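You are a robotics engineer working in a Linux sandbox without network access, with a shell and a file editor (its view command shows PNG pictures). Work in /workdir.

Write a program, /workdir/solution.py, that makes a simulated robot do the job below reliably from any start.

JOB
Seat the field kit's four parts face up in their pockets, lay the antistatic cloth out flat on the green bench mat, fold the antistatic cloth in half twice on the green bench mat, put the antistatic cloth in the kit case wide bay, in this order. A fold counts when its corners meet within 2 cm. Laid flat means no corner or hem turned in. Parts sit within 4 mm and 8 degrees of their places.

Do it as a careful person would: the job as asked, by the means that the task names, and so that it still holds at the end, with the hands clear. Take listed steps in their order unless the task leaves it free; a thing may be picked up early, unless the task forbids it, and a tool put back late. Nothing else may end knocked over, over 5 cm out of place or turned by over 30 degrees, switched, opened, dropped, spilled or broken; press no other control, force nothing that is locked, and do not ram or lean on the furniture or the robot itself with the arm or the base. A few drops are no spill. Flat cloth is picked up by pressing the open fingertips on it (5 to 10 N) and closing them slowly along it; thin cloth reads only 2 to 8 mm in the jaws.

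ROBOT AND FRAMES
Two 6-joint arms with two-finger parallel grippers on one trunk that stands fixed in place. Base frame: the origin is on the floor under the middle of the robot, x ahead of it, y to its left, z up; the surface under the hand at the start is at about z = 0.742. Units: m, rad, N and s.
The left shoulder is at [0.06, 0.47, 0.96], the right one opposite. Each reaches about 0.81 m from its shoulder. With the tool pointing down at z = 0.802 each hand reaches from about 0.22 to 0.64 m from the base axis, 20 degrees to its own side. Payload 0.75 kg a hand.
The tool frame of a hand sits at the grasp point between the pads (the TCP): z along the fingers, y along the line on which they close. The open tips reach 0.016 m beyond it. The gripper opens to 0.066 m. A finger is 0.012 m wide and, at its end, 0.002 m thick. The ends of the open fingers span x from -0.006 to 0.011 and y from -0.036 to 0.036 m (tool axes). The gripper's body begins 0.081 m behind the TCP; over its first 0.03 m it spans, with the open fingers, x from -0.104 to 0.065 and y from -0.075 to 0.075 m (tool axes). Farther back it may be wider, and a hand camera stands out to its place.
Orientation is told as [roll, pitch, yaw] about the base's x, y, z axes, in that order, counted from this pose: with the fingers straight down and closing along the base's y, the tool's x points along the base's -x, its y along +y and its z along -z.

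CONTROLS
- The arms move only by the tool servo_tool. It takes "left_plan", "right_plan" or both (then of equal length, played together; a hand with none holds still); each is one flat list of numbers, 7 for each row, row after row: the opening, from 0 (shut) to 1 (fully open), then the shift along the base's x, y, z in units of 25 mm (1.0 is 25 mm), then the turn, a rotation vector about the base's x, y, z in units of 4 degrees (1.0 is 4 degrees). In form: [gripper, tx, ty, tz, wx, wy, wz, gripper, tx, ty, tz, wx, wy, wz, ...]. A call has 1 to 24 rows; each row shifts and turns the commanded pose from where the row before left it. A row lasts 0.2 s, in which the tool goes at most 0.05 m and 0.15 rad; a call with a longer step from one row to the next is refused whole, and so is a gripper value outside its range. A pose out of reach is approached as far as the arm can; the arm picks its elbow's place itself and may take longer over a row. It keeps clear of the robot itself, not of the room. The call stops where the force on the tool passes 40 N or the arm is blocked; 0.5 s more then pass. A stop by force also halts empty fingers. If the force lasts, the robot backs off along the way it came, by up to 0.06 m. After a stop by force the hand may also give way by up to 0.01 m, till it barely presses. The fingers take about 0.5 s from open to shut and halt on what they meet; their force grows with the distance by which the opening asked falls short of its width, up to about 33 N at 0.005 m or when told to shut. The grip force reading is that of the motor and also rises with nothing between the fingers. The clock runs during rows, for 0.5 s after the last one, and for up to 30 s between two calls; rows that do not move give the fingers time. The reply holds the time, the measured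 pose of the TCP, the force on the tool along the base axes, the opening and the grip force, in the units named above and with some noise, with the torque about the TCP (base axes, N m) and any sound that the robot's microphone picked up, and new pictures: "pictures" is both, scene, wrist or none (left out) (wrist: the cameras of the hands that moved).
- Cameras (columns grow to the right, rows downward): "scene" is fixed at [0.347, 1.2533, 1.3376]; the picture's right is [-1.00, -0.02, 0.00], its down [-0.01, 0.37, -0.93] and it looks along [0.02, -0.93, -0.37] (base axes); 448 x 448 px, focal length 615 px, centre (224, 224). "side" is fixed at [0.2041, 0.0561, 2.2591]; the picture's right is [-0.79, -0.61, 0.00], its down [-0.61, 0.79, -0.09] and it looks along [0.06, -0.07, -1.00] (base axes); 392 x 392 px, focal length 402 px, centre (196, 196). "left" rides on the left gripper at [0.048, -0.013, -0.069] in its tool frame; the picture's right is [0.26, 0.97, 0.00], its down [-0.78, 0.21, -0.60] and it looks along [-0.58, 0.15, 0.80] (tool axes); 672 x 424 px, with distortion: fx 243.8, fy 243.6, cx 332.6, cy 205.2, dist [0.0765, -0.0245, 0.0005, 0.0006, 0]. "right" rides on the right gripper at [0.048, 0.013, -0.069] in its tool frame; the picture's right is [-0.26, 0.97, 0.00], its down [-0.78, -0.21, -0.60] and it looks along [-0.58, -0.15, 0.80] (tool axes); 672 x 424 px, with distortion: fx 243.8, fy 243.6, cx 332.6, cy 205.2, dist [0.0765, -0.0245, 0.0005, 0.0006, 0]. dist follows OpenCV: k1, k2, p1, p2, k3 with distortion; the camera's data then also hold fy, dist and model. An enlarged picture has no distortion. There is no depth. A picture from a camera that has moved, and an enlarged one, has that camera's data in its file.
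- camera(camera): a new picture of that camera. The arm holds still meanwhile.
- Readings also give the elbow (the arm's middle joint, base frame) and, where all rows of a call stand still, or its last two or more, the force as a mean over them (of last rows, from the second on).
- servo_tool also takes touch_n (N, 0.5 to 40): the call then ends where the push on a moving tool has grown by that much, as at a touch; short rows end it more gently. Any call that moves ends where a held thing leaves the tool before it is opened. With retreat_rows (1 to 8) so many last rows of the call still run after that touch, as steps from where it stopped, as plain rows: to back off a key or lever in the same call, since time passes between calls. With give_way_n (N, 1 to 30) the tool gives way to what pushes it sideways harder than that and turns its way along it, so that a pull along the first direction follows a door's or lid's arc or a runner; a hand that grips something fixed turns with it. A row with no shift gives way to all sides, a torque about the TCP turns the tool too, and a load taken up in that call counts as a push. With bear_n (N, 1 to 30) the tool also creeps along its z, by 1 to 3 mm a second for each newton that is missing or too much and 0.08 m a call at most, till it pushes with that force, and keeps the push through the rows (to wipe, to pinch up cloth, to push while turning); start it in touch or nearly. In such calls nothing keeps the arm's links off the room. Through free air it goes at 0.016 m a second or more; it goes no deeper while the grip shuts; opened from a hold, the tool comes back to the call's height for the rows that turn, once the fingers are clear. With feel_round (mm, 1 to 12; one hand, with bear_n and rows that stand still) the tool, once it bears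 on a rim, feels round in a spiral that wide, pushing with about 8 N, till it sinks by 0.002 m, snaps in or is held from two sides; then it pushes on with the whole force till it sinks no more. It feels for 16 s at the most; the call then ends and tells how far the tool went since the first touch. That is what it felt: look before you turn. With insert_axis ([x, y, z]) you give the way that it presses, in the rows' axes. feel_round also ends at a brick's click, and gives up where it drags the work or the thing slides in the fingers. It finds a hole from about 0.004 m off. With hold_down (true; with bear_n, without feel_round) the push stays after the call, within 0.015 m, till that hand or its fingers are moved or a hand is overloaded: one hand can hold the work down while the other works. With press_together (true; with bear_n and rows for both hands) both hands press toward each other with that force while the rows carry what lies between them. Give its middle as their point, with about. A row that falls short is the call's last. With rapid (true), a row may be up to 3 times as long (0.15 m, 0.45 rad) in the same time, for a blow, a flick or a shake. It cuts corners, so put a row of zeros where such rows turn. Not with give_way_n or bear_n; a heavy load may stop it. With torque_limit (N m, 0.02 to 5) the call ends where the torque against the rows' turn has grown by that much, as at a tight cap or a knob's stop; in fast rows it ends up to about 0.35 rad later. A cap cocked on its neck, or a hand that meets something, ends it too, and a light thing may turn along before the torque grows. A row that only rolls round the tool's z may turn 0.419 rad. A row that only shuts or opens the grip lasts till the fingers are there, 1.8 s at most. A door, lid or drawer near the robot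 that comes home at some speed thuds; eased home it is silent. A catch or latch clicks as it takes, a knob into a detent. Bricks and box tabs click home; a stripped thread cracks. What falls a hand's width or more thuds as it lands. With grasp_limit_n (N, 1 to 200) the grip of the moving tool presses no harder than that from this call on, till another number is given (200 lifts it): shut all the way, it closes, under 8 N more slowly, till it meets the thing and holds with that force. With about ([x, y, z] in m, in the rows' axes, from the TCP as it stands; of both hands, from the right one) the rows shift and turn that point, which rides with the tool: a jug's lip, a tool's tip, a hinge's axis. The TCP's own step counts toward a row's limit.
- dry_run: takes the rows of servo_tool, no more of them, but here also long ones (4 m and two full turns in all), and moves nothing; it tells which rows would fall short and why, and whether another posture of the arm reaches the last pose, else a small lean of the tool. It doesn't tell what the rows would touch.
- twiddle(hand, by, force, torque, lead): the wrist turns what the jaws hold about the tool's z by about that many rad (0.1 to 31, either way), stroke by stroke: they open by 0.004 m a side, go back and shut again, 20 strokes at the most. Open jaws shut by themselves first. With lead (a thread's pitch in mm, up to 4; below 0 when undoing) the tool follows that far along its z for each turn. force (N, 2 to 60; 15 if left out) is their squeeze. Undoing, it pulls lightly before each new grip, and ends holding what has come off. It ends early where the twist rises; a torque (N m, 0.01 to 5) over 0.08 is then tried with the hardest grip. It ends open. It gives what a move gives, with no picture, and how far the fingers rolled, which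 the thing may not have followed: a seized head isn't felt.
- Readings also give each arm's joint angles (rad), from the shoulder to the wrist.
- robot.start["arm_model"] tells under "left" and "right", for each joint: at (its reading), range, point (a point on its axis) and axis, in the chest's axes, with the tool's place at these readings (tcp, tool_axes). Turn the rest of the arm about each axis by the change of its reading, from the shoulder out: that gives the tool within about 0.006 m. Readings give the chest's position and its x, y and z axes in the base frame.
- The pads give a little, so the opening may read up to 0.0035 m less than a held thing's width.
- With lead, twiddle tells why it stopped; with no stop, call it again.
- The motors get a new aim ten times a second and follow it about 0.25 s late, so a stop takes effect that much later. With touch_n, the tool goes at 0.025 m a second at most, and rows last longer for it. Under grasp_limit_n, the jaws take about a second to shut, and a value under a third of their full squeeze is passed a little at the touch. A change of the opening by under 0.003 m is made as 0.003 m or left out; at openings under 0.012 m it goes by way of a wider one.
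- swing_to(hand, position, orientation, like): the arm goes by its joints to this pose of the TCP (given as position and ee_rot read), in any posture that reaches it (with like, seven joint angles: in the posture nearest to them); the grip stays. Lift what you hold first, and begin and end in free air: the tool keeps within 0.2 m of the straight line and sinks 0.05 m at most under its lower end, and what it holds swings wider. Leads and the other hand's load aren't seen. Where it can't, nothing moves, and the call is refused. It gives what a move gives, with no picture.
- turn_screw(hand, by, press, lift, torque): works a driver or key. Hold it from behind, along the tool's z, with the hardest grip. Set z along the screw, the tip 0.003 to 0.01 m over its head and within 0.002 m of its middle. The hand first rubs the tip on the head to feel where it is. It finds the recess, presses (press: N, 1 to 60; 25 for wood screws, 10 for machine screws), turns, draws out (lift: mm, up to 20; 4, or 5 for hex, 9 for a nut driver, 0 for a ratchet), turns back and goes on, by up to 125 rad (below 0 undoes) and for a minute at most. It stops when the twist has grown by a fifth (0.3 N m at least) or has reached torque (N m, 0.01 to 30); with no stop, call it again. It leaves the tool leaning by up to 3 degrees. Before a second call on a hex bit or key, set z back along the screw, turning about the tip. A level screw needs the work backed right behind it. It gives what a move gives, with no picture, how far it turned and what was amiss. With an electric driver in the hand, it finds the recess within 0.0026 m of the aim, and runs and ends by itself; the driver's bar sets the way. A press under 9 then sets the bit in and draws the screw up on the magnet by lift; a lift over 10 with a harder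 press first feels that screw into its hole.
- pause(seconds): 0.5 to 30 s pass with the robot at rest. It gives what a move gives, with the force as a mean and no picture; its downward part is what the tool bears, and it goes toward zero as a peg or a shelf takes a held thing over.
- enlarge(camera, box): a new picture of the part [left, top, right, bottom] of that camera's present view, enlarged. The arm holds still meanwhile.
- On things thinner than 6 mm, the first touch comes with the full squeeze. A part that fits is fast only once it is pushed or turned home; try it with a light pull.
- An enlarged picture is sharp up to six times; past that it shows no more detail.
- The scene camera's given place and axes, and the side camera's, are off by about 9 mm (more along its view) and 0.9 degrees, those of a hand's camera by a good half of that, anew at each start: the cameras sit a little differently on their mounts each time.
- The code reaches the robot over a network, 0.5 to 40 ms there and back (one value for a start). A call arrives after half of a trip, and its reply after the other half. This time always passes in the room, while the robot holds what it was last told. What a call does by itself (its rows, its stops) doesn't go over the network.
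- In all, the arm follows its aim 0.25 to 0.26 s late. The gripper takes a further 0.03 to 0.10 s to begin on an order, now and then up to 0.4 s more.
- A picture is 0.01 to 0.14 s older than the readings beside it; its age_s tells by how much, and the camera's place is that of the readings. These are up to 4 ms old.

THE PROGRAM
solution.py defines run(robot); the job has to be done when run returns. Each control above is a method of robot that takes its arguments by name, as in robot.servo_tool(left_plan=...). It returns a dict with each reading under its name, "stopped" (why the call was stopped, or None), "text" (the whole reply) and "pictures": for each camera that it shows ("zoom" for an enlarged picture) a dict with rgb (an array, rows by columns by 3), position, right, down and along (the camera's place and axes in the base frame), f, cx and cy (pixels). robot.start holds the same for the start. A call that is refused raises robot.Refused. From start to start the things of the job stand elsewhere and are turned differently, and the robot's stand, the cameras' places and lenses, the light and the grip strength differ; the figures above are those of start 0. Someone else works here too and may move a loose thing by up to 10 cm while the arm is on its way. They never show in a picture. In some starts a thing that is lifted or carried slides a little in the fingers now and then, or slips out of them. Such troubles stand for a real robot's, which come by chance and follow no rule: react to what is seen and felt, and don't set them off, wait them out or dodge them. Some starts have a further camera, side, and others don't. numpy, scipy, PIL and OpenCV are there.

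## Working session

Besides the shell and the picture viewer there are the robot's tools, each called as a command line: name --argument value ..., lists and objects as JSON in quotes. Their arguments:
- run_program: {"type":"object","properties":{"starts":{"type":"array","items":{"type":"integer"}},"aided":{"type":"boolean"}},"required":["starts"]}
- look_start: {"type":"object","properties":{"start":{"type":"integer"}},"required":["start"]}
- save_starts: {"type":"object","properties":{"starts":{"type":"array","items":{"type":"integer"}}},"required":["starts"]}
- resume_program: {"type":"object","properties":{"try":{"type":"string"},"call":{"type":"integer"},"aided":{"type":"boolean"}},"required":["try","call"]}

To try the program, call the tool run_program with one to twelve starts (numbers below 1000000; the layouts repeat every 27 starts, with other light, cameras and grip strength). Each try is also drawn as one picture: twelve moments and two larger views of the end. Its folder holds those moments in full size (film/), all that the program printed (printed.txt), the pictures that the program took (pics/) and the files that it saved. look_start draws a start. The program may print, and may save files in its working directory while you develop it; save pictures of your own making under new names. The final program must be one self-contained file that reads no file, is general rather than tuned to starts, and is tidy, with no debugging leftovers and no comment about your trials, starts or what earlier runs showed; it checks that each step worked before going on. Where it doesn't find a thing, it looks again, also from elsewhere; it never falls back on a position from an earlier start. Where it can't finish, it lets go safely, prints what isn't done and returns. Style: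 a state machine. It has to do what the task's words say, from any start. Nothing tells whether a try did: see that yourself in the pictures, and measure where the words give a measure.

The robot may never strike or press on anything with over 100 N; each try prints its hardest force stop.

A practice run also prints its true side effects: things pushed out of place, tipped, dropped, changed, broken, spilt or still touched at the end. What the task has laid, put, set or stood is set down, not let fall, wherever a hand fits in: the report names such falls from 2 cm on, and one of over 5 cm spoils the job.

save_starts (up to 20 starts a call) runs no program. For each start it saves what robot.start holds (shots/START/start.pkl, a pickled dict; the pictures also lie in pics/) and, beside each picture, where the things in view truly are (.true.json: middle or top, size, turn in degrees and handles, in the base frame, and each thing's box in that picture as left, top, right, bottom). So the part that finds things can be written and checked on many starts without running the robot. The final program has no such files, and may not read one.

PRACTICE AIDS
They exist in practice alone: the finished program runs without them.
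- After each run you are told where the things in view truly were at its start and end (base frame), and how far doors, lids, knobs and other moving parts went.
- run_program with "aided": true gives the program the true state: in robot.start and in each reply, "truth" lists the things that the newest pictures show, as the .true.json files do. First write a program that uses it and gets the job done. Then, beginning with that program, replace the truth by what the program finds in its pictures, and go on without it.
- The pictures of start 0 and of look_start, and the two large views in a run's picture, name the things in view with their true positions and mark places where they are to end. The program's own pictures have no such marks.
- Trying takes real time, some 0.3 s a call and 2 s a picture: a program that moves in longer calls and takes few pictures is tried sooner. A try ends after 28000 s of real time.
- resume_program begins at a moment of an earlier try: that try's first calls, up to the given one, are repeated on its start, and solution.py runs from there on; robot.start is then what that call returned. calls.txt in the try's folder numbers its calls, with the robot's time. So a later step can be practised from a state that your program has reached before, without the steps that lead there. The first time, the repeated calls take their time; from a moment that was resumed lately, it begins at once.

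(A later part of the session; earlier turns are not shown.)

```bash
cd /workdir && cat src/80_job.py && cat src/dev_draw.py
```

```text
# ---------------------------------------------------------------- the state machine

class Job:
    """Each state does or checks one step and returns the next state. After trouble the hands let go and look anew."""

    MOST_VISITS = {"calibrate": 4, "seat_part": 28, "check_kit": 6, "spread": 70, "fold_once": 10, "fold_again": 9, "stow": 5}
    STEPS = ("seating the parts", "laying the cloth flat", "folding it once", "folding it again", "stowing it")

    def __init__(self, robot):
        self.robot, self.rig = robot, Rig(robot)
        self.mat = self.kit = self.spreader = self.shape = self.guess = None
        self.loose, self.steps_done, self.visits = list(PARTS), 0, {}
        self.near_misses, self.pointing = 0, 0.0

    def run(self):
        state = self.calibrate
        while state:
            name = state.__name__
            self.visits[name] = self.visits.get(name, 0) + 1
            if self.visits[name] > self.MOST_VISITS.get(name, 80):
                break
            log('STATE', name)
            try:
                state = state()
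            except (Trouble, self.robot.Refused) as trouble:
                print("%s: %s" % (name, str(trouble)[:70]))
                log('TROUBLE', trouble)
                state = self.recover(state)
        self.clear_hands()
        print("not done: " + ", ".join(self.STEPS[self.steps_done:]) if self.steps_done < len(self.STEPS) else "done")

    def recover(self, state):
        """Sets down what the hands hold. Returns the state that takes a fresh look."""
        at_kit = state in (self.seat_part, self.turn_part_over, self.check_kit)
        try:
            if at_kit:
                self.kit.put_back()
            elif self.mat:
                put_cloth_down(self.rig, self.mat)
        except (Trouble, self.robot.Refused) as trouble:
            print("letting go: %s" % trouble)
        if state == self.turn_part_over:
            return self.seat_part
        return state if at_kit or not self.mat else self.check_cloth

    def clear_hands(self):
        for arm in self.rig.arms:
            arm.opening = FULL_OPENING
            if arm.pose()[0][2] < BENCH_HEIGHT + 0.12:
                self.rig.move({arm: [shifted(arm, 0.1 * UP)]})
            self.rig.move({arm: [parked(arm)]})

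    def calibrate(self):
        self.mat = survey(self.rig, 0.15 * np.sin(2 * (self.visits["calibrate"] - 1)))
        self.kit, self.spreader = Kit(self.rig, self.mat), Spreader(self.rig, self.mat)
        self.guess = self.mat.centre + [-0.03, -0.35]
        W.mat = self.mat; log('mat', self.mat.numbers(), self.mat.level)  # dev
        return self.seat_part

    def seat_part(self):
        kit = self.kit
        kit.locate(self.loose)
        self.loose.sort(key=lambda part: (part in kit.places or part.name not in kit.taken_from, part not in kit.places))
        if self.loose[0] in kit.places:
            if kit.seat(self.loose[0]):
                self.loose.pop(0)
            return self.seat_part if self.loose else self.check_kit
        if self.loose[0].name in kit.taken_from:
            return self.turn_part_over
        raise Trouble("the %s isn't to be seen" % self.loose[0].name)

    def turn_part_over(self):
        self.kit.turn_over(self.loose[0])
        W.hist.append('T'); log('TURNED', rel(self.loose[0]))  # dev
        return self.seat_part

    def check_kit(self):
        self.loose = self.kit.unseated()
        W.hist.append('P%d' % self.visits.get('seat_part', 0)); log('KIT', [rel(p) for p in PARTS])  # dev
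        if self.loose:
            return self.seat_part
        self.steps_done = max(self.steps_done, 1)
        return self.check_cloth

    def check_cloth(self):
        """Goes on from the furthest step that the cloth's shape bears out."""
        shape = self.shape = see_cloth(self.rig, self.mat, self.guess)
        self.guess = shape.centre
        report(self)  # dev
        if self.steps_done >= 4 and is_packet(shape):
            if lies_in_bay(shape, self.mat):
                self.steps_done = 5
                return None
            return self.stow
        if self.steps_done == 3 and is_strip(shape):
            return self.fold_again
        folded, self.steps_done = self.steps_done >= 3 and shape.cover < 0.6, 1
        if shape.cover > 0.8 and lies_flat(shape, self.mat, min(self.near_misses / 6, 1)):
            self.steps_done = 2
            return self.fold_once
        self.near_misses += shape.cover > 0.9
        return self.unfold if folded and shape.centre[1] < self.mat.left - 0.05 else self.spread

    def spread(self):
        self.guess = self.spreader.step(self.shape)
        return self.check_cloth

    def unfold(self):
        self.guess = self.spreader.unfold(self.shape)
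        return self.check_cloth

    def fold_once(self):
        tag('fold1')  # dev
        self.guess, self.steps_done = fold_once(self.rig, self.mat, self.shape), 3
        tag('F1')  # dev
        return self.check_cloth

    def fold_again(self):
        tag('fold2')  # dev
        rig, mat = self.rig, self.mat
        left, right = self.shape.corners()[:2]
        corners = even_out(rig, mat, {rig.left: left, rig.right: right}, unit(left - right))
        W.hist.append('E:%s' % (xy()[:2] if corners else 'no')); log('EVEN', K())  # dev
        if not corners:
            return self.unfold
        corner, ways = fold_again(rig, mat, corners)
        self.guess, self.pointing = corner + ways.sum(0) * CLOTH_SIDE / 4, -np.pi / 2
        tag('F2')  # dev
        if corners_meet(rig, mat, corner, ways):
            self.steps_done = 4
        return self.check_cloth

    def stow(self):
        tag('stow')  # dev
        rig, mat, pinches = self.rig, self.mat, crease_pinches(self.shape, self.pointing)
        if self.shape.centre[1] < mat.left and (self.pointing < 0 or not pinches[0].plan(rig.left, mat)):
            self.guess, self.pointing = bring_round(rig, mat, pinches), 1.4
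            tag('BR')  # dev
        else:
            self.kit.locate([])
            self.guess, self.pointing = stow(rig, mat, self.shape, pinches), np.pi / 2
            tag('ST')  # dev
        return self.check_cloth


def run(robot):
    Job(robot).run()


class X: brush=0.0075; gx=0.545; gy=-0.008; most=1.25; pivot=0.055; bank=0.15; low=0.06; side=0.01; ridges=[(0.016,0.054),(0.018,0.06),(0.028,0.06)]; lay=[(0.225,1.0),(0.15,0.8),(0.1,0.56),(0.05,0.3),(0.015,0.12),(0,0)]; over=0.01; caught=0.005; after=0.0; pleat=0.004; drop=0.003; force2=7; arc=[(0.1,0.023,0.045,-0.35,0.1),(0.27,0.073,0.06,-0.95,0.3),(0.45,0.113,0.055,-1.3,0.5),(0.72,0.103,0.045,-0.87,0.7),(0.92,0.058,0.04,-0.43,0.8),(0.99,0.013,0.03,-0.09,0.8),(1,0,0.013,0,0.8)]; lefty=-0.1; slant=0.33; show=2; even2=0.006; round=[(0.25,0.045,0.03),(0.6,0.05,0.03),(1,0,0.025),(1,0,0.012)]; band=0.045; rub=4; shy=0.003; even=0.0085; aside=0.006; bias=0.004; close=0.0004; attempts=2; across=0.9; step=0.006; margin2=0.008; lead=0.0025; sink=0.001; maxroll=0.3; pics={}; force=5; thick=0.002; inset2=0.024; bite2=0.021; biteM=0.03; inM=0.01; highM=0.05; out2=0.007; biteC=0.032; high=0.075; way=1.0; stretch=0.002; vary=None
def peek(rig,arm,what): rig.robot.camera(camera=arm.name); log('peek',what,K())
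class W: k=0; tag='heap'; robot=None
def log(*a): W.robot.say(*a)
def tag(t): W.tag=t
def K(): return (np.array(W.robot.truth['antistatic cloth']['own_corners'])*1e3-[0,0,742]).round().astype(int).tolist() if 'antistatic cloth' in W.robot.truth else None
def spread():
    if not K(): return None
    k=np.array(K(),float); d=np.linalg.norm(k[:,None]-k,axis=-1); return np.sort(d[np.triu_indices(4,1)]).round().astype(int).tolist()
def xy():
    if not K(): return [0]*6
    k=np.array(K(),float)[:,:2]; d=np.linalg.norm(k[:,None]-k,axis=-1); return np.sort(d[np.triu_indices(4,1)]).round().astype(int).tolist()
def charted(chart,rgb,mat): W.ch,W.im,W.mat=chart,np.clip(rgb,0,255).astype(np.uint8),mat
def seen(rig,sh):
    t=W.robot.truth.get('antistatic cloth'); W.title=W.tag+(' %.2f'%sh.cover if sh else '')
    if t:
        for p in t['own_corners']: cv2.circle(W.im,tuple(W.ch.cells(p).round().astype(int).tolist()),3,(0,0,255),-1)
        W.title+=' %.2f'%t['lies_open']
    if sh: log('SEEN',W.k+1,W.title,K(),[(round(np.degrees(t.angle))) for t in sh.tips])
    W.k+=1; draw()
def draw(marks=()):
    if not hasattr(W,'title'): return
    for p,line,o in marks:
        n=direction(line+np.pi/2)*o/2; cv2.line(W.im,*[tuple(W.ch.cells(q).round().astype(int).tolist()) for q in (p-n,p+n)],(255,255,0),2)
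    y0=int(W.ch.cells([0,W.mat.centre[1]-0.5])[0]); im=W.im[20:380,max(y0,0):y0+510][::-1,::-1].copy(); cv2.putText(im,W.title,(5,28),0,1.0,(255,0,0),2)
    cv2.imwrite('m%02d.png'%W.k,im[:,:,::-1])
def zoom(rig,a,p,size):
    v=rig.look(a); px=v.pixels(at(p,0.745)); r=size/2*243/np.linalg.norm(at(p,0.745)-v.position)
    if v.inside(px,5): rig.robot.enlarge(camera=a.name,box=[int(max(px[0]-r*1.58,0)),int(max(px[1]-r,0)),int(min(px[0]+r*1.58,671)),int(min(px[1]+r,423))])
def scene_zoom(rig,p,size):
    pic=rig.robot.start['pictures']['scene']; ax=np.array([pic['right'],pic['down'],pic['along']]); l=ax@(p-np.array(pic['position'])); c=l[:2]/l[2]*pic['f']+[pic['cx'],pic['cy']]; r=size/2*pic['f']/l[2]
    rig.robot.enlarge(camera='scene',box=[int(max(c[0]-r,0)),int(max(c[1]-r,0)),int(min(c[0]+r,447)),int(min(c[1]+r,447))])
def saved(rig,mat): W.robot.save(dict({a.name:(a.offsets,a.mount,a.gains,a.fingers) for a in rig.arms},mat=None if mat is None else [*mat.numbers(),mat.level]))
def guarded(body,resume=False):
    def run(robot):
        import traceback
        W.robot=robot=Logged(robot); W.hist=[]; W.mat=None; rig=None
        try:
            if resume: rig,mat=resumed(robot)
            else: rig=Rig(robot); mat=survey(rig); log('mat',mat.numbers(),mat.level)
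            W.mat=mat; W.rig=rig; mat.case=Frame(*mat.to_base([0.028,0.362]),mat.yaw); body(rig,mat)
        except Exception as e: log(traceback.format_exc() if not isinstance(e,Trouble) else e); W.hist.append('EXC '+repr(e)[:90])
        print(robot.t,*W.hist); saved(rig,W.mat)
    return run
def rel(part):
    T=W.robot.truth
    if part.name not in T: return None
    t,c=T[part.name],T['kit case']; p=Frame(*c['centre'][:2],np.radians(c['yaw']+180)).to_local(t['centre'])
    return [float(x) for x in [round(1e3*(p[0]-part.pocket[0]),1),round(1e3*(p[1]-part.pocket[1]),1),round(1e3*(p[2]-0.748-part.size[2]/2)),round(float(np.degrees(wrap(np.radians(t['yaw']-c['yaw']),part.period or 1e-9)))),t["tilt"]]]
def report(job):
    sh,rig=job.shape,job.rig
    if W.tag in('F1','F2','ST','BR'):
        sp=spread(); W.hist.append('%s:%s'%(W.tag,sp and (xy()[:2] if W.tag=='F1' else '%d/%d'%(xy()[-1],sp[-1])))); log('RES',W.tag,K(),(sh.corners()*1e3).round().astype(int).tolist(),round(sh.cover,3))
        zoom(rig,rig.left if W.tag=='ST' else rig.right,sh.centre,0.4 if W.tag=='F1' else 0.3)
    else: W.hist.append(W.tag[0]+'%d'%min(sh.cover*10,9))
```

run_program --starts '[0,3,5,9,12,16,21,24,30,34]' --aided true

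```text
start 0: the program ran to its end; ended at 91 s after 93 calls; force stops 0; side effects: none; picture: runs/083_start0/film.png
truly, at the start (base frame, m): strap tester middle [0.325, 0.189, 0.757], turned -122.0 degrees; earthing block middle [0.408, 0.454, 0.759], turned 27.0 degrees; fuse pack middle [0.279, 0.435, 0.757], turned 113.0 degrees; cord reel middle [0.311, 0.295, 0.756], turned -133.0 degrees; antistatic cloth middle [0.436, -0.445, 0.758], its own corners [[0.333, -0.471, 0.741], [0.387, -0.389, 0.741], [0.523, -0.493, 0.741], [0.456, -0.532, 0.767]], 24% lying open; green bench mat top [0.5, -0.09, 0.742], turned -90.0 degrees; kit case wide bay top [0.565, 0.272, 0.744], turned -90.0 degrees; kit case middle [0.528, 0.272, 0.753], turned -180.0 degrees
truly, at the end (base frame, m): strap tester middle [0.325, 0.189, 0.757], turned -122.0 degrees; earthing block middle [0.324, 0.082, 0.761], turned 89.0 degrees; fuse pack middle [0.279, 0.435, 0.757], turned 113.0 degrees; cord reel middle [0.311, 0.295, 0.756], turned -133.0 degrees; antistatic cloth middle [0.436, -0.445, 0.758], its own corners [[0.333, -0.471, 0.741], [0.387, -0.389, 0.741], [0.523, -0.493, 0.741], [0.456, -0.532, 0.767]], 24% lying open; green bench mat top [0.5, -0.09, 0.742], turned -90.0 degrees; kit case wide bay top [0.565, 0.272, 0.744], turned -90.0 degrees; red tape gun middle [0.484, 0.595, 0.769], turned 8.0 degrees; kit case middle [0.528, 0.272, 0.753], turned -180.0 degrees
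truly, parts that move: shipping carton right wall turns from 90 (shut) to 0 (open) degrees: 2 at the start, 2 to 2 on the way, 2 at the end; shipping carton right bottom flap turns from 90 (shut) to 0 (open) degrees: -0 at the start, -0 to -0 on the way, -0 at the end; shipping carton back wall turns from 90 (shut) to 0 (open) degrees: 178 at the start, 178 to 178 on the way, 178 at the end; shipping carton back bottom flap turns from 90 (shut) to 0 (open) degrees: 0 at the start, 0 to 0 on the way, 0 at the end; shipping carton back top flap turns from 90 (shut) to 0 (open) degrees: 0 at the start, 0 to 0 on the way, 0 at the end
calibrate: the earthing block isn't where it was
not done: seating the parts, laying the cloth flat, folding it once, folding it again, stowing it
91 eart t0 [[-137.8, 187.0, -8.0, -67.0, 0.0], [-105.8, 98.2, -8.0, 0.0, 0.0], [-91.8, -157.4, -8.0, 58.0, 0.0], [-92.8, -207.0, -4.0, -1.0, 0.0]]

start 3: the program ran to its end; ended at 63 s after 70 calls; force stops 0; side effects: none; picture: runs/083_start3/film.png
truly, at the start (base frame, m): strap tester middle [0.332, 0.181, 0.757], turned -105.0 degrees; earthing block middle [0.329, 0.248, 0.759], turned -81.0 degrees; fuse pack middle [0.368, 0.352, 0.757], turned 118.0 degrees; cord reel middle [0.264, 0.06, 0.756], turned -126.0 degrees; antistatic cloth middle [0.443, -0.589, 0.759], its own corners [[0.342, -0.54, 0.741], [0.464, -0.523, 0.741], [0.484, -0.696, 0.741], [0.372, -0.681, 0.741]], 25% lying open; green bench mat top [0.501, -0.19, 0.742], turned -90.0 degrees; kit case wide bay top [0.565, 0.172, 0.744], turned -90.0 degrees; kit case middle [0.528, 0.172, 0.753], turned -180.0 degrees
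truly, at the end (base frame, m): strap tester middle [0.332, 0.181, 0.757], turned -105.0 degrees; earthing block middle [0.314, 0.319, 0.759], turned -83.0 degrees; fuse pack middle [0.368, 0.352, 0.757], turned 118.0 degrees; cord reel middle [0.264, 0.06, 0.756], turned -126.0 degrees; antistatic cloth middle [0.443, -0.589, 0.759], its own corners [[0.342, -0.54, 0.741], [0.464, -0.523, 0.741], [0.484, -0.696, 0.741], [0.372, -0.681, 0.741]], 25% lying open; green bench mat top [0.501, -0.19, 0.742], turned -90.0 degrees; kit case wide bay top [0.565, 0.172, 0.744], turned -90.0 degrees; red tape gun middle [0.484, 0.495, 0.769], turned 8.0 degrees; shipping carton back bottom flap middle [0.336, 0.735, 0.751], turned to 0.0 degrees (shut 90.0, open 0.0); shipping carton right wall middle [0.425, 0.705, 0.744], turned to 2.0 degrees (shut 90.0, open 0.0); shipping carton back wall middle [0.425, 0.735, 0.751], turned to 178.0 degrees (shut 90.0, open 0.0)
truly, parts that move: shipping carton right bottom flap turns from 90 (shut) to 0 (open) degrees: -0 at the start, -0 to -0 on the way, -0 at the end; shipping carton back bottom flap turns from 90 (shut) to 0 (open) degrees: 0 at the start, 0 to 0 on the way, 0 at the end; shipping carton right wall turns from 90 (shut) to 0 (open) degrees: 2 at the start, 2 to 2 on the way, 2 at the end; shipping carton back wall turns from 90 (shut) to 0 (open) degrees: 178 at the start, 178 to 178 on the way, 178 at the end
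calibrate: the earthing block isn't where it was
not done: seating the parts, laying the cloth flat, folding it once, folding it again, stowing it
63 eart [[-48.8, 204.0, -8.0, -62.0, 0.0], [-152.8, -36.8, -8.0, 0.0, 0.0], [-84.8, -65.4, -8.0, 75.0, 0.0], [-102.8, 130.0, -6.0, 7.0, 0.0]]

start 5: the program ran to its end; ended at 541 s after 578 calls; force stops 0; side effects: none; picture: runs/083_start5/film.png
truly, at the start (base frame, m): strap tester middle [0.343, 0.145, 0.758], turned -180.0 degrees; earthing block middle [0.331, 0.42, 0.759], turned -29.0 degrees; fuse pack middle [0.429, 0.436, 0.757], turned -100.0 degrees; cord reel middle [0.311, 0.27, 0.756], turned 82.0 degrees; antistatic cloth middle [0.457, -0.467, 0.759], its own corners [[0.35, -0.495, 0.741], [0.424, -0.414, 0.741], [0.533, -0.535, 0.741], [0.507, -0.593, 0.741]], 26% lying open; green bench mat top [0.501, -0.09, 0.742], turned -90.0 degrees; kit case wide bay top [0.565, 0.272, 0.744], turned -90.0 degrees; kit case middle [0.528, 0.272, 0.753], turned -180.0 degrees
truly, at the end (base frame, m): strap tester middle [0.343, 0.145, 0.758], turned -180.0 degrees; earthing block middle [0.331, 0.42, 0.759], turned -29.0 degrees; fuse pack middle [0.415, 0.249, 0.765], turned 180.0 degrees; cord reel middle [0.414, 0.199, 0.764], turned 118.0 degrees; antistatic cloth middle [0.457, -0.467, 0.759], its own corners [[0.35, -0.495, 0.741], [0.424, -0.414, 0.741], [0.533, -0.535, 0.741], [0.507, -0.593, 0.741]], 26% lying open; green bench mat top [0.501, -0.09, 0.742], turned -90.0 degrees; kit case wide bay top [0.564, 0.272, 0.744], turned -90.0 degrees; red tape gun middle [0.484, 0.595, 0.769], turned 8.0 degrees
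truly, parts that move: shipping carton right wall turns from 90 (shut) to 0 (open) degrees: 2 at the start, 2 to 2 on the way, 2 at the end; shipping carton right bottom flap turns from 90 (shut) to 0 (open) degrees: -0 at the start, -0 to -0 on the way, -0 at the end; shipping carton back wall turns from 90 (shut) to 0 (open) degrees: 178 at the start, 178 to 178 on the way, 178 at the end; shipping carton back bottom flap turns from 90 (shut) to 0 (open) degrees: 0 at the start, 0 to 0 on the way, 0 at the end; shipping carton back top flap turns from 90 (shut) to 0 (open) degrees: 0 at the start, 0 to 0 on the way, 0 at the end; shipping carton right top flap turns from 90 (shut) to 0 (open) degrees: -0 at the start, -0 to -0 on the way, -0 at the end
seat_part: the fuse pack isn't where it was
seat_part: the fuse pack isn't where it was
seat_part: the fuse pack isn't where it was
seat_part: the fuse pack isn't where it was
seat_part: the fuse pack isn't where it was
seat_part: the fuse pack isn't where it was
seat_part: the fuse pack isn't where it was
seat_part: the fuse pack isn't where it was
seat_part: the fuse pack isn't where it was
seat_part: the fuse pack isn't where it was
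not done: seating the parts, laying the cloth flat, folding it once, folding it again, stowing it
541 fuse t0 t90 t180 t90 T

start 9: the program ran to its end; ended at 148 s after 143 calls; force stops 0; side effects: none; picture: runs/083_start9/film.png
truly, at the start (base frame, m): strap tester middle [0.321, 0.417, 0.757], turned 47.0 degrees; earthing block middle [0.328, 0.279, 0.759], turned -89.0 degrees; fuse pack middle [0.3, 0.185, 0.757], turned 32.0 degrees; cord reel middle [0.316, 0.122, 0.756], turned -90.0 degrees; antistatic cloth middle [0.504, -0.512, 0.76], its own corners [[0.387, -0.538, 0.741], [0.475, -0.454, 0.741], [0.59, -0.57, 0.741], [0.527, -0.661, 0.741]], 30% lying open; green bench mat top [0.5, -0.14, 0.742], turned -90.0 degrees; kit case wide bay top [0.565, 0.222, 0.744], turned -90.0 degrees; kit case middle [0.528, 0.222, 0.753], turned -180.0 degrees
truly, at the end (base frame, m): strap tester middle [0.321, 0.417, 0.757], turned 47.0 degrees; earthing block middle [0.328, 0.279, 0.759], turned -89.0 degrees; fuse pack middle [0.324, 0.582, 0.757], turned 134.0 degrees; cord reel middle [0.316, 0.122, 0.756], turned -90.0 degrees; antistatic cloth middle [0.504, -0.512, 0.76], its own corners [[0.387, -0.538, 0.741], [0.475, -0.454, 0.741], [0.59, -0.57, 0.741], [0.527, -0.661, 0.741]], 30% lying open; green bench mat top [0.5, -0.14, 0.742], turned -90.0 degrees; kit case wide bay top [0.565, 0.222, 0.744], turned -90.0 degrees; red tape gun middle [0.484, 0.545, 0.769], turned 8.0 degrees; shipping carton right bottom flap middle [0.341, 0.755, 0.744], turned to -0.0 degrees (shut 90.0, open 0.0); shipping carton back bottom flap middle [0.337, 0.785, 0.751], turned to 0.0 degrees (shut 90.0, open 0.0); shipping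 carton right wall middle [0.425, 0.755, 0.744], turned to 2.0 degrees (shut 90.0, open 0.0); shipping carton back wall middle [0.425, 0.785, 0.751], turned to 178.0 degrees (shut 90.0, open 0.0)
truly, parts that move: shipping carton right bottom flap turns from 90 (shut) to 0 (open) degrees: -0 at the start, -0 to -0 on the way, -0 at the end; shipping carton back bottom flap turns from 90 (shut) to 0 (open) degrees: 0 at the start, 0 to 0 on the way, 0 at the end; shipping carton right wall turns from 90 (shut) to 0 (open) degrees: 2 at the start, 2 to 2 on the way, 2 at the end; shipping carton back wall turns from 90 (shut) to 0 (open) degrees: 178 at the start, 178 to 178 on the way, 178 at the end; shipping carton back top flap turns from 90 (shut) to 0 (open) degrees: 0 at the start, 0 to 0 on the way, 0 at the end; shipping carton front bottom flap turns from 90 (shut) to 0 (open) degrees: 0 at the start, 0 to 0 on the way, 0 at the end; shipping carton left bottom flap turns from 90 (shut) to 0 (open) degrees: 0 at the start, 0 to 0 on the way, 0 at the end; shipping carton left wall turns from 90 (shut) to 0 (open) degrees: 2 at the start, 2 to 2 on the way, 2 at the end
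calibrate: the fuse pack isn't where it was
not done: seating the parts, laying the cloth flat, folding it once, folding it again, stowing it
148 fuse t0 t90 t180 [[-92.8, 384.0, -8.0, -46.0, 180.0], [-100.8, -24.8, -8.0, 0.0, 0.0], [-95.8, 120.6, -8.0, 47.0, 0.0], [-88.8, 40.0, -6.0, 1.0, 0.0]]

start 12: the program ran to its end; ended at 383 s after 409 calls; force stops 0; side effects: none; picture: runs/083_start12/film.png
truly, at the start (base frame, m): strap tester middle [0.32, 0.197, 0.757], turned -82.0 degrees; earthing block middle [0.335, 0.269, 0.759], turned -113.0 degrees; fuse pack middle [0.312, 0.35, 0.757], turned -10.0 degrees; cord reel middle [0.311, 0.121, 0.756], turned -88.0 degrees; antistatic cloth middle [0.438, -0.51, 0.757], its own corners [[0.334, -0.463, 0.741], [0.451, -0.44, 0.741], [0.491, -0.614, 0.741], [0.452, -0.535, 0.778]], 24% lying open; green bench mat top [0.501, -0.14, 0.742], turned -90.0 degrees; kit case wide bay top [0.565, 0.222, 0.744], turned -90.0 degrees; kit case middle [0.528, 0.222, 0.753], turned -180.0 degrees
truly, at the end (base frame, m): strap tester middle [0.416, 0.297, 0.765], turned 0.0 degrees; earthing block middle [0.417, 0.238, 0.767], turned -90.0 degrees; fuse pack middle [0.416, 0.197, 0.765], turned 0.0 degrees; cord reel middle [0.417, 0.146, 0.764], turned -25.0 degrees; antistatic cloth middle [0.438, -0.51, 0.757], its own corners [[0.334, -0.463, 0.741], [0.451, -0.44, 0.741], [0.491, -0.614, 0.741], [0.452, -0.535, 0.778]], 24% lying open; green bench mat top [0.501, -0.14, 0.742], turned -90.0 degrees; kit case wide bay top [0.565, 0.222, 0.744], turned -90.0 degrees; red tape gun middle [0.484, 0.545, 0.769], turned 8.0 degrees; shipping carton right wall middle [0.425, 0.755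, 0.744], turned to 2.0 degrees (shut 90.0, open 0.0)
truly, parts that move: shipping carton right bottom flap turns from 90 (shut) to 0 (open) degrees: -0 at the start, -0 to -0 on the way, -0 at the end; shipping carton back bottom flap turns from 90 (shut) to 0 (open) degrees: 0 at the start, 0 to 0 on the way, 0 at the end; shipping carton right wall turns from 90 (shut) to 0 (open) degrees: 2 at the start, 2 to 2 on the way, 2 at the end; shipping carton back wall turns from 90 (shut) to 0 (open) degrees: 178 at the start, 178 to 178 on the way, 178 at the end; shipping carton back top flap turns from 90 (shut) to 0 (open) degrees: 0 at the start, 0 to 0 on the way, 0 at the end; shipping carton right top flap turns from 90 (shut) to 0 (open) degrees: -0 at the start, -0 to -0 on the way, -0 at the end; shipping carton front bottom flap turns from 90 (shut) to 0 (open) degrees: 0 at the start, 0 to 0 on the way, 0 at the end; shipping carton left bottom flap turns from 90 (shut) to 0 (open) degrees: 0 at the start, 0 to 0 on the way, 0 at the end
not done: laying the cloth flat, folding it once, folding it again, stowing it
384 fuse t0 t90 T T T P7 []

start 16: the program ran to its end; ended at 93 s after 95 calls; force stops 0; side effects: fk reel on the floor; picture: runs/083_start16/film.png
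truly, at the start (base frame, m): strap tester middle [0.347, 0.232, 0.757], turned -86.0 degrees; earthing block middle [0.361, 0.359, 0.759], turned -35.0 degrees; fuse pack middle [0.368, 0.448, 0.757], turned 132.0 degrees; cord reel middle [0.357, 0.157, 0.756], turned -164.0 degrees; antistatic cloth middle [0.479, -0.503, 0.758], its own corners [[0.369, -0.473, 0.741], [0.478, -0.444, 0.741], [0.548, -0.602, 0.741], [0.445, -0.567, 0.751]], 27% lying open; green bench mat top [0.551, -0.09, 0.742], turned -90.0 degrees; kit case wide bay top [0.615, 0.272, 0.744], turned -90.0 degrees; kit case middle [0.578, 0.272, 0.753], turned -180.0 degrees
truly, at the end (base frame, m): strap tester middle [0.347, 0.232, 0.757], turned -86.0 degrees; earthing block middle [0.361, 0.359, 0.759], turned -35.0 degrees; fuse pack middle [0.368, 0.448, 0.757], turned 132.0 degrees; cord reel middle [0.928, 0.405, 0.025], turned -73.0 degrees; antistatic cloth middle [0.479, -0.503, 0.758], its own corners [[0.369, -0.473, 0.741], [0.478, -0.444, 0.741], [0.548, -0.602, 0.741], [0.445, -0.567, 0.751]], 27% lying open; green bench mat top [0.551, -0.09, 0.742], turned -90.0 degrees; kit case wide bay top [0.615, 0.272, 0.744], turned -90.0 degrees; red tape gun middle [0.534, 0.595, 0.769], turned 8.0 degrees
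calibrate: the cord reel isn't to be seen
not done: seating the parts, laying the cloth flat, folding it once, folding it again, stowing it
93 cord t90 [[-98.8, 200.0, -8.0, -48.0, 0.0], [461.2, 208.2, -739.0, 0.0, 90.0], [-119.8, -114.4, -8.0, -86.0, 0.0], [-105.8, 70.0, -6.0, -35.0, 0.0]]

start 21: the program ran to its end; ended at 268 s after 301 calls; force stops 0; side effects: none; picture: runs/083_start21/film.png
truly, at the start (base frame, m): strap tester middle [0.325, 0.282, 0.757], turned -80.0 degrees; earthing block middle [0.39, 0.448, 0.759], turned 42.0 degrees; fuse pack middle [0.322, 0.362, 0.757], turned -1.0 degrees; cord reel middle [0.311, 0.203, 0.756], turned -166.0 degrees; antistatic cloth middle [0.443, -0.431, 0.759], its own corners [[0.315, -0.424, 0.741], [0.45, -0.376, 0.741], [0.51, -0.525, 0.741], [0.421, -0.514, 0.759]], 24% lying open; green bench mat top [0.5, -0.09, 0.742], turned -90.0 degrees; kit case wide bay top [0.565, 0.272, 0.744], turned -90.0 degrees; kit case middle [0.528, 0.272, 0.753], turned -180.0 degrees
truly, at the end (base frame, m): strap tester middle [0.416, 0.346, 0.765], turned 0.0 degrees; earthing block middle [0.417, 0.289, 0.767], turned 90.0 degrees; fuse pack middle [0.411, 0.246, 0.773], turned 102.0 degrees; cord reel middle [0.417, 0.195, 0.764], turned -120.0 degrees; antistatic cloth middle [0.443, -0.431, 0.759], its own corners [[0.315, -0.424, 0.741], [0.45, -0.376, 0.741], [0.51, -0.525, 0.741], [0.421, -0.514, 0.759]], 24% lying open; green bench mat top [0.5, -0.09, 0.742], turned -90.0 degrees; kit case wide bay top [0.565, 0.272, 0.744], turned -90.0 degrees; red tape gun middle [0.484, 0.595, 0.769], turned 8.0 degrees
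truly, parts that move: shipping carton right bottom flap turns from 90 (shut) to 0 (open) degrees: -0 at the start, -0 to -0 on the way, -0 at the end; shipping carton right wall turns from 90 (shut) to 0 (open) degrees: 2 at the start, 2 to 2 on the way, 2 at the end; shipping carton back bottom flap turns from 90 (shut) to 0 (open) degrees: 0 at the start, 0 to 0 on the way, 0 at the end; shipping carton back wall turns from 90 (shut) to 0 (open) degrees: 178 at the start, 178 to 178 on the way, 178 at the end; shipping carton back top flap turns from 90 (shut) to 0 (open) degrees: 0 at the start, 0 to 0 on the way, 0 at the end; shipping carton right top flap turns from 90 (shut) to 0 (open) degrees: -0 at the start, -0 to -0 on the way, -0 at the end
not done: laying the cloth flat, folding it once, folding it again, stowing it
268 fuse t0 t90 P4 [[-6.8, -2.0, 8.0, -78.0, 90.0]]

start 24: the program ran to its end; ended at 923 s after 1174 calls; force stops 0; side effects: none; picture: runs/083_start24/film.png
truly, at the start (base frame, m): strap tester middle [0.326, 0.232, 0.757], turned -89.0 degrees; earthing block middle [0.307, 0.419, 0.759], turned -52.0 degrees; fuse pack middle [0.385, 0.385, 0.757], turned 179.0 degrees; cord reel middle [0.298, 0.139, 0.756], turned -84.0 degrees; antistatic cloth middle [0.484, -0.546, 0.758], its own corners [[0.375, -0.543, 0.741], [0.478, -0.487, 0.741], [0.545, -0.637, 0.741], [0.473, -0.641, 0.746]], 26% lying open; green bench mat top [0.5, -0.14, 0.742], turned -90.0 degrees; kit case wide bay top [0.565, 0.222, 0.744], turned -90.0 degrees; kit case middle [0.528, 0.222, 0.753], turned -180.0 degrees
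truly, at the end (base frame, m): strap tester middle [0.326, 0.232, 0.757], turned -89.0 degrees; earthing block middle [0.283, 0.595, 0.76], turned -136.0 degrees; fuse pack middle [0.385, 0.385, 0.757], turned 179.0 degrees; cord reel middle [0.298, 0.139, 0.756], turned -84.0 degrees; antistatic cloth middle [0.484, -0.546, 0.758], its own corners [[0.375, -0.543, 0.741], [0.478, -0.487, 0.741], [0.545, -0.637, 0.741], [0.473, -0.641, 0.746]], 26% lying open; green bench mat top [0.5, -0.14, 0.742], turned -90.0 degrees; kit case wide bay top [0.565, 0.222, 0.744], turned -90.0 degrees; red tape gun middle [0.484, 0.545, 0.769], turned 8.0 degrees; shipping carton right bottom flap middle [0.341, 0.755, 0.744], turned to -0.0 degrees (shut 90.0, open 0.0)
truly, parts that move: shipping carton back bottom flap turns from 90 (shut) to 0 (open) degrees: 0 at the start, 0 to 0 on the way, 0 at the end; shipping carton right wall turns from 90 (shut) to 0 (open) degrees: 2 at the start, 2 to 2 on the way, 2 at the end; shipping carton right bottom flap turns from 90 (shut) to 0 (open) degrees: -0 at the start, -0 to -0 on the way, -0 at the end; shipping carton back wall turns from 90 (shut) to 0 (open) degrees: 178 at the start, 178 to 178 on the way, 178 at the end; shipping carton back top flap turns from 90 (shut) to 0 (open) degrees: 0 at the start, 0 to 0 on the way, 0 at the end; shipping carton right top flap turns from 90 (shut) to 0 (open) degrees: -0 at the start, -0 to -0 on the way, -0 at the end; shipping carton front bottom flap turns from 90 (shut) to 0 (open) degrees: 0 at the start, 0 to 0 on the way, 0 at the end; shipping carton left bottom flap turns from 90 (shut) to 0 (open) degrees: 0 at the start, 0 to 0 on the way, 0 at the end
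turn_part_over: the fingers missed the earthing block
seat_part: the case isn't to be seen
seat_part: the case isn't to be seen
seat_part: the case isn't to be seen
seat_part: the case isn't to be seen
seat_part: the case isn't to be seen
seat_part: the case isn't to be seen
not done: seating the parts, laying the cloth flat, folding it once, folding it again, stowing it
923 eart t0 t90 T T T T T T

start 30: the program ran to its end; ended at 63 s after 70 calls; force stops 0; side effects: none; picture: runs/083_start30/film.png
truly, at the start (base frame, m): strap tester middle [0.332, 0.181, 0.757], turned -105.0 degrees; earthing block middle [0.329, 0.248, 0.759], turned -81.0 degrees; fuse pack middle [0.368, 0.352, 0.757], turned 118.0 degrees; cord reel middle [0.264, 0.06, 0.756], turned -126.0 degrees; antistatic cloth middle [0.443, -0.589, 0.759], its own corners [[0.342, -0.541, 0.741], [0.464, -0.523, 0.741], [0.484, -0.696, 0.741], [0.372, -0.681, 0.741]], 25% lying open; green bench mat top [0.5, -0.19, 0.742], turned -90.0 degrees; kit case wide bay top [0.565, 0.172, 0.744], turned -90.0 degrees; kit case middle [0.528, 0.172, 0.753], turned -180.0 degrees
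truly, at the end (base frame, m): strap tester middle [0.332, 0.181, 0.757], turned -105.0 degrees; earthing block middle [0.329, 0.248, 0.759], turned -81.0 degrees; fuse pack middle [0.368, 0.352, 0.757], turned 118.0 degrees; cord reel middle [0.264, 0.06, 0.756], turned -126.0 degrees; antistatic cloth middle [0.443, -0.589, 0.759], its own corners [[0.342, -0.541, 0.741], [0.464, -0.523, 0.741], [0.484, -0.696, 0.741], [0.372, -0.681, 0.741]], 25% lying open; green bench mat top [0.5, -0.19, 0.742], turned -90.0 degrees; kit case wide bay top [0.565, 0.172, 0.744], turned -90.0 degrees; shipping carton right bottom flap middle [0.341, 0.705, 0.744], turned to -0.0 degrees (shut 90.0, open 0.0); red tape gun middle [0.484, 0.495, 0.769], turned 8.0 degrees; shipping carton back bottom flap middle [0.337, 0.735, 0.751], turned to 0.0 degrees (shut 90.0, open 0.0); shipping carton right wall middle [0.425, 0.705, 0.744], turned to 2.0 degrees (shut 90.0, open 0.0); shipping carton back wall middle [0.425, 0.735, 0.751], turned to 178.0 degrees (shut 90.0, open 0.0)
truly, parts that move: shipping carton right wall turns from 90 (shut) to 0 (open) degrees: 2 at the start, 2 to 2 on the way, 2 at the end; shipping carton back wall turns from 90 (shut) to 0 (open) degrees: 178 at the start, 178 to 178 on the way, 178 at the end; shipping carton right bottom flap turns from 90 (shut) to 0 (open) degrees: -0 at the start, -0 to -0 on the way, -0 at the end; shipping carton back bottom flap turns from 90 (shut) to 0 (open) degrees: 0 at the start, 0 to 0 on the way, 0 at the end; shipping carton back top flap turns from 90 (shut) to 0 (open) degrees: 0 at the start, 0 to 0 on the way, 0 at the end; shipping carton right top flap turns from 90 (shut) to 0 (open) degrees: -0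 at the start, -0 to -0 on the way, -0 at the end
calibrate: the fuse pack isn't where it was
not done: seating the parts, laying the cloth flat, folding it once, folding it again, stowing it
63 fuse [[-48.8, 204.0, -8.0, -62.0, 0.0], [-152.8, -36.8, -8.0, 0.0, 0.0], [-84.8, -65.4, -8.0, 75.0, 0.0], [-87.8, 59.0, -6.0, 9.0, 0.0]]

start 34: the program ran to its end; ended at 644 s after 724 calls; force stops 0; side effects: none; picture: runs/083_start34/film.png
truly, at the start (base frame, m): strap tester middle [0.316, 0.26, 0.757], turned -85.0 degrees; earthing block middle [0.376, 0.431, 0.759], turned 3.0 degrees; fuse pack middle [0.318, 0.404, 0.757], turned 97.0 degrees; cord reel middle [0.317, 0.186, 0.756], turned -98.0 degrees; antistatic cloth middle [0.535, -0.512, 0.76], its own corners [[0.428, -0.522, 0.741], [0.539, -0.45, 0.741], [0.601, -0.59, 0.741], [0.514, -0.586, 0.748]], 27% lying open; green bench mat top [0.5, -0.09, 0.742], turned -90.0 degrees; kit case wide bay top [0.565, 0.272, 0.744], turned -90.0 degrees; kit case middle [0.528, 0.272, 0.753], turned -180.0 degrees
truly, at the end (base frame, m): strap tester middle [0.416, 0.347, 0.765], turned 0.0 degrees; earthing block middle [0.417, 0.289, 0.767], turned 0.0 degrees; fuse pack middle [0.416, 0.247, 0.765], turned 180.0 degrees; cord reel middle [0.417, 0.197, 0.764], turned -73.0 degrees; antistatic cloth middle [0.535, -0.512, 0.76], its own corners [[0.428, -0.522, 0.741], [0.539, -0.45, 0.741], [0.601, -0.59, 0.741], [0.514, -0.586, 0.748]], 27% lying open; green bench mat top [0.5, -0.09, 0.742], turned -90.0 degrees; kit case wide bay top [0.565, 0.272, 0.744], turned -90.0 degrees; red tape gun middle [0.484, 0.595, 0.769], turned 8.0 degrees; kit case middle [0.528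, 0.272, 0.753], turned 180.0 degrees
truly, parts that move: shipping carton right bottom flap turns from 90 (shut) to 0 (open) degrees: -0 at the start, -0 to -0 on the way, -0 at the end; shipping carton right wall turns from 90 (shut) to 0 (open) degrees: 2 at the start, 2 to 2 on the way, 2 at the end; shipping carton back bottom flap turns from 90 (shut) to 0 (open) degrees: 0 at the start, 0 to 0 on the way, 0 at the end; shipping carton back wall turns from 90 (shut) to 0 (open) degrees: 178 at the start, 178 to 178 on the way, 178 at the end; shipping carton right top flap turns from 90 (shut) to 0 (open) degrees: -0 at the start, -0 to -0 on the way, -0 at the end; shipping carton back top flap turns from 90 (shut) to 0 (open) degrees: 0 at the start, 0 to 0 on the way, 0 at the end
seat_part: the cord reel slipped out of the fingers
not done: laying the cloth flat, folding it once, folding it again, stowing it
644 stra t0 t90 t180 T T T T T T P11 []
```

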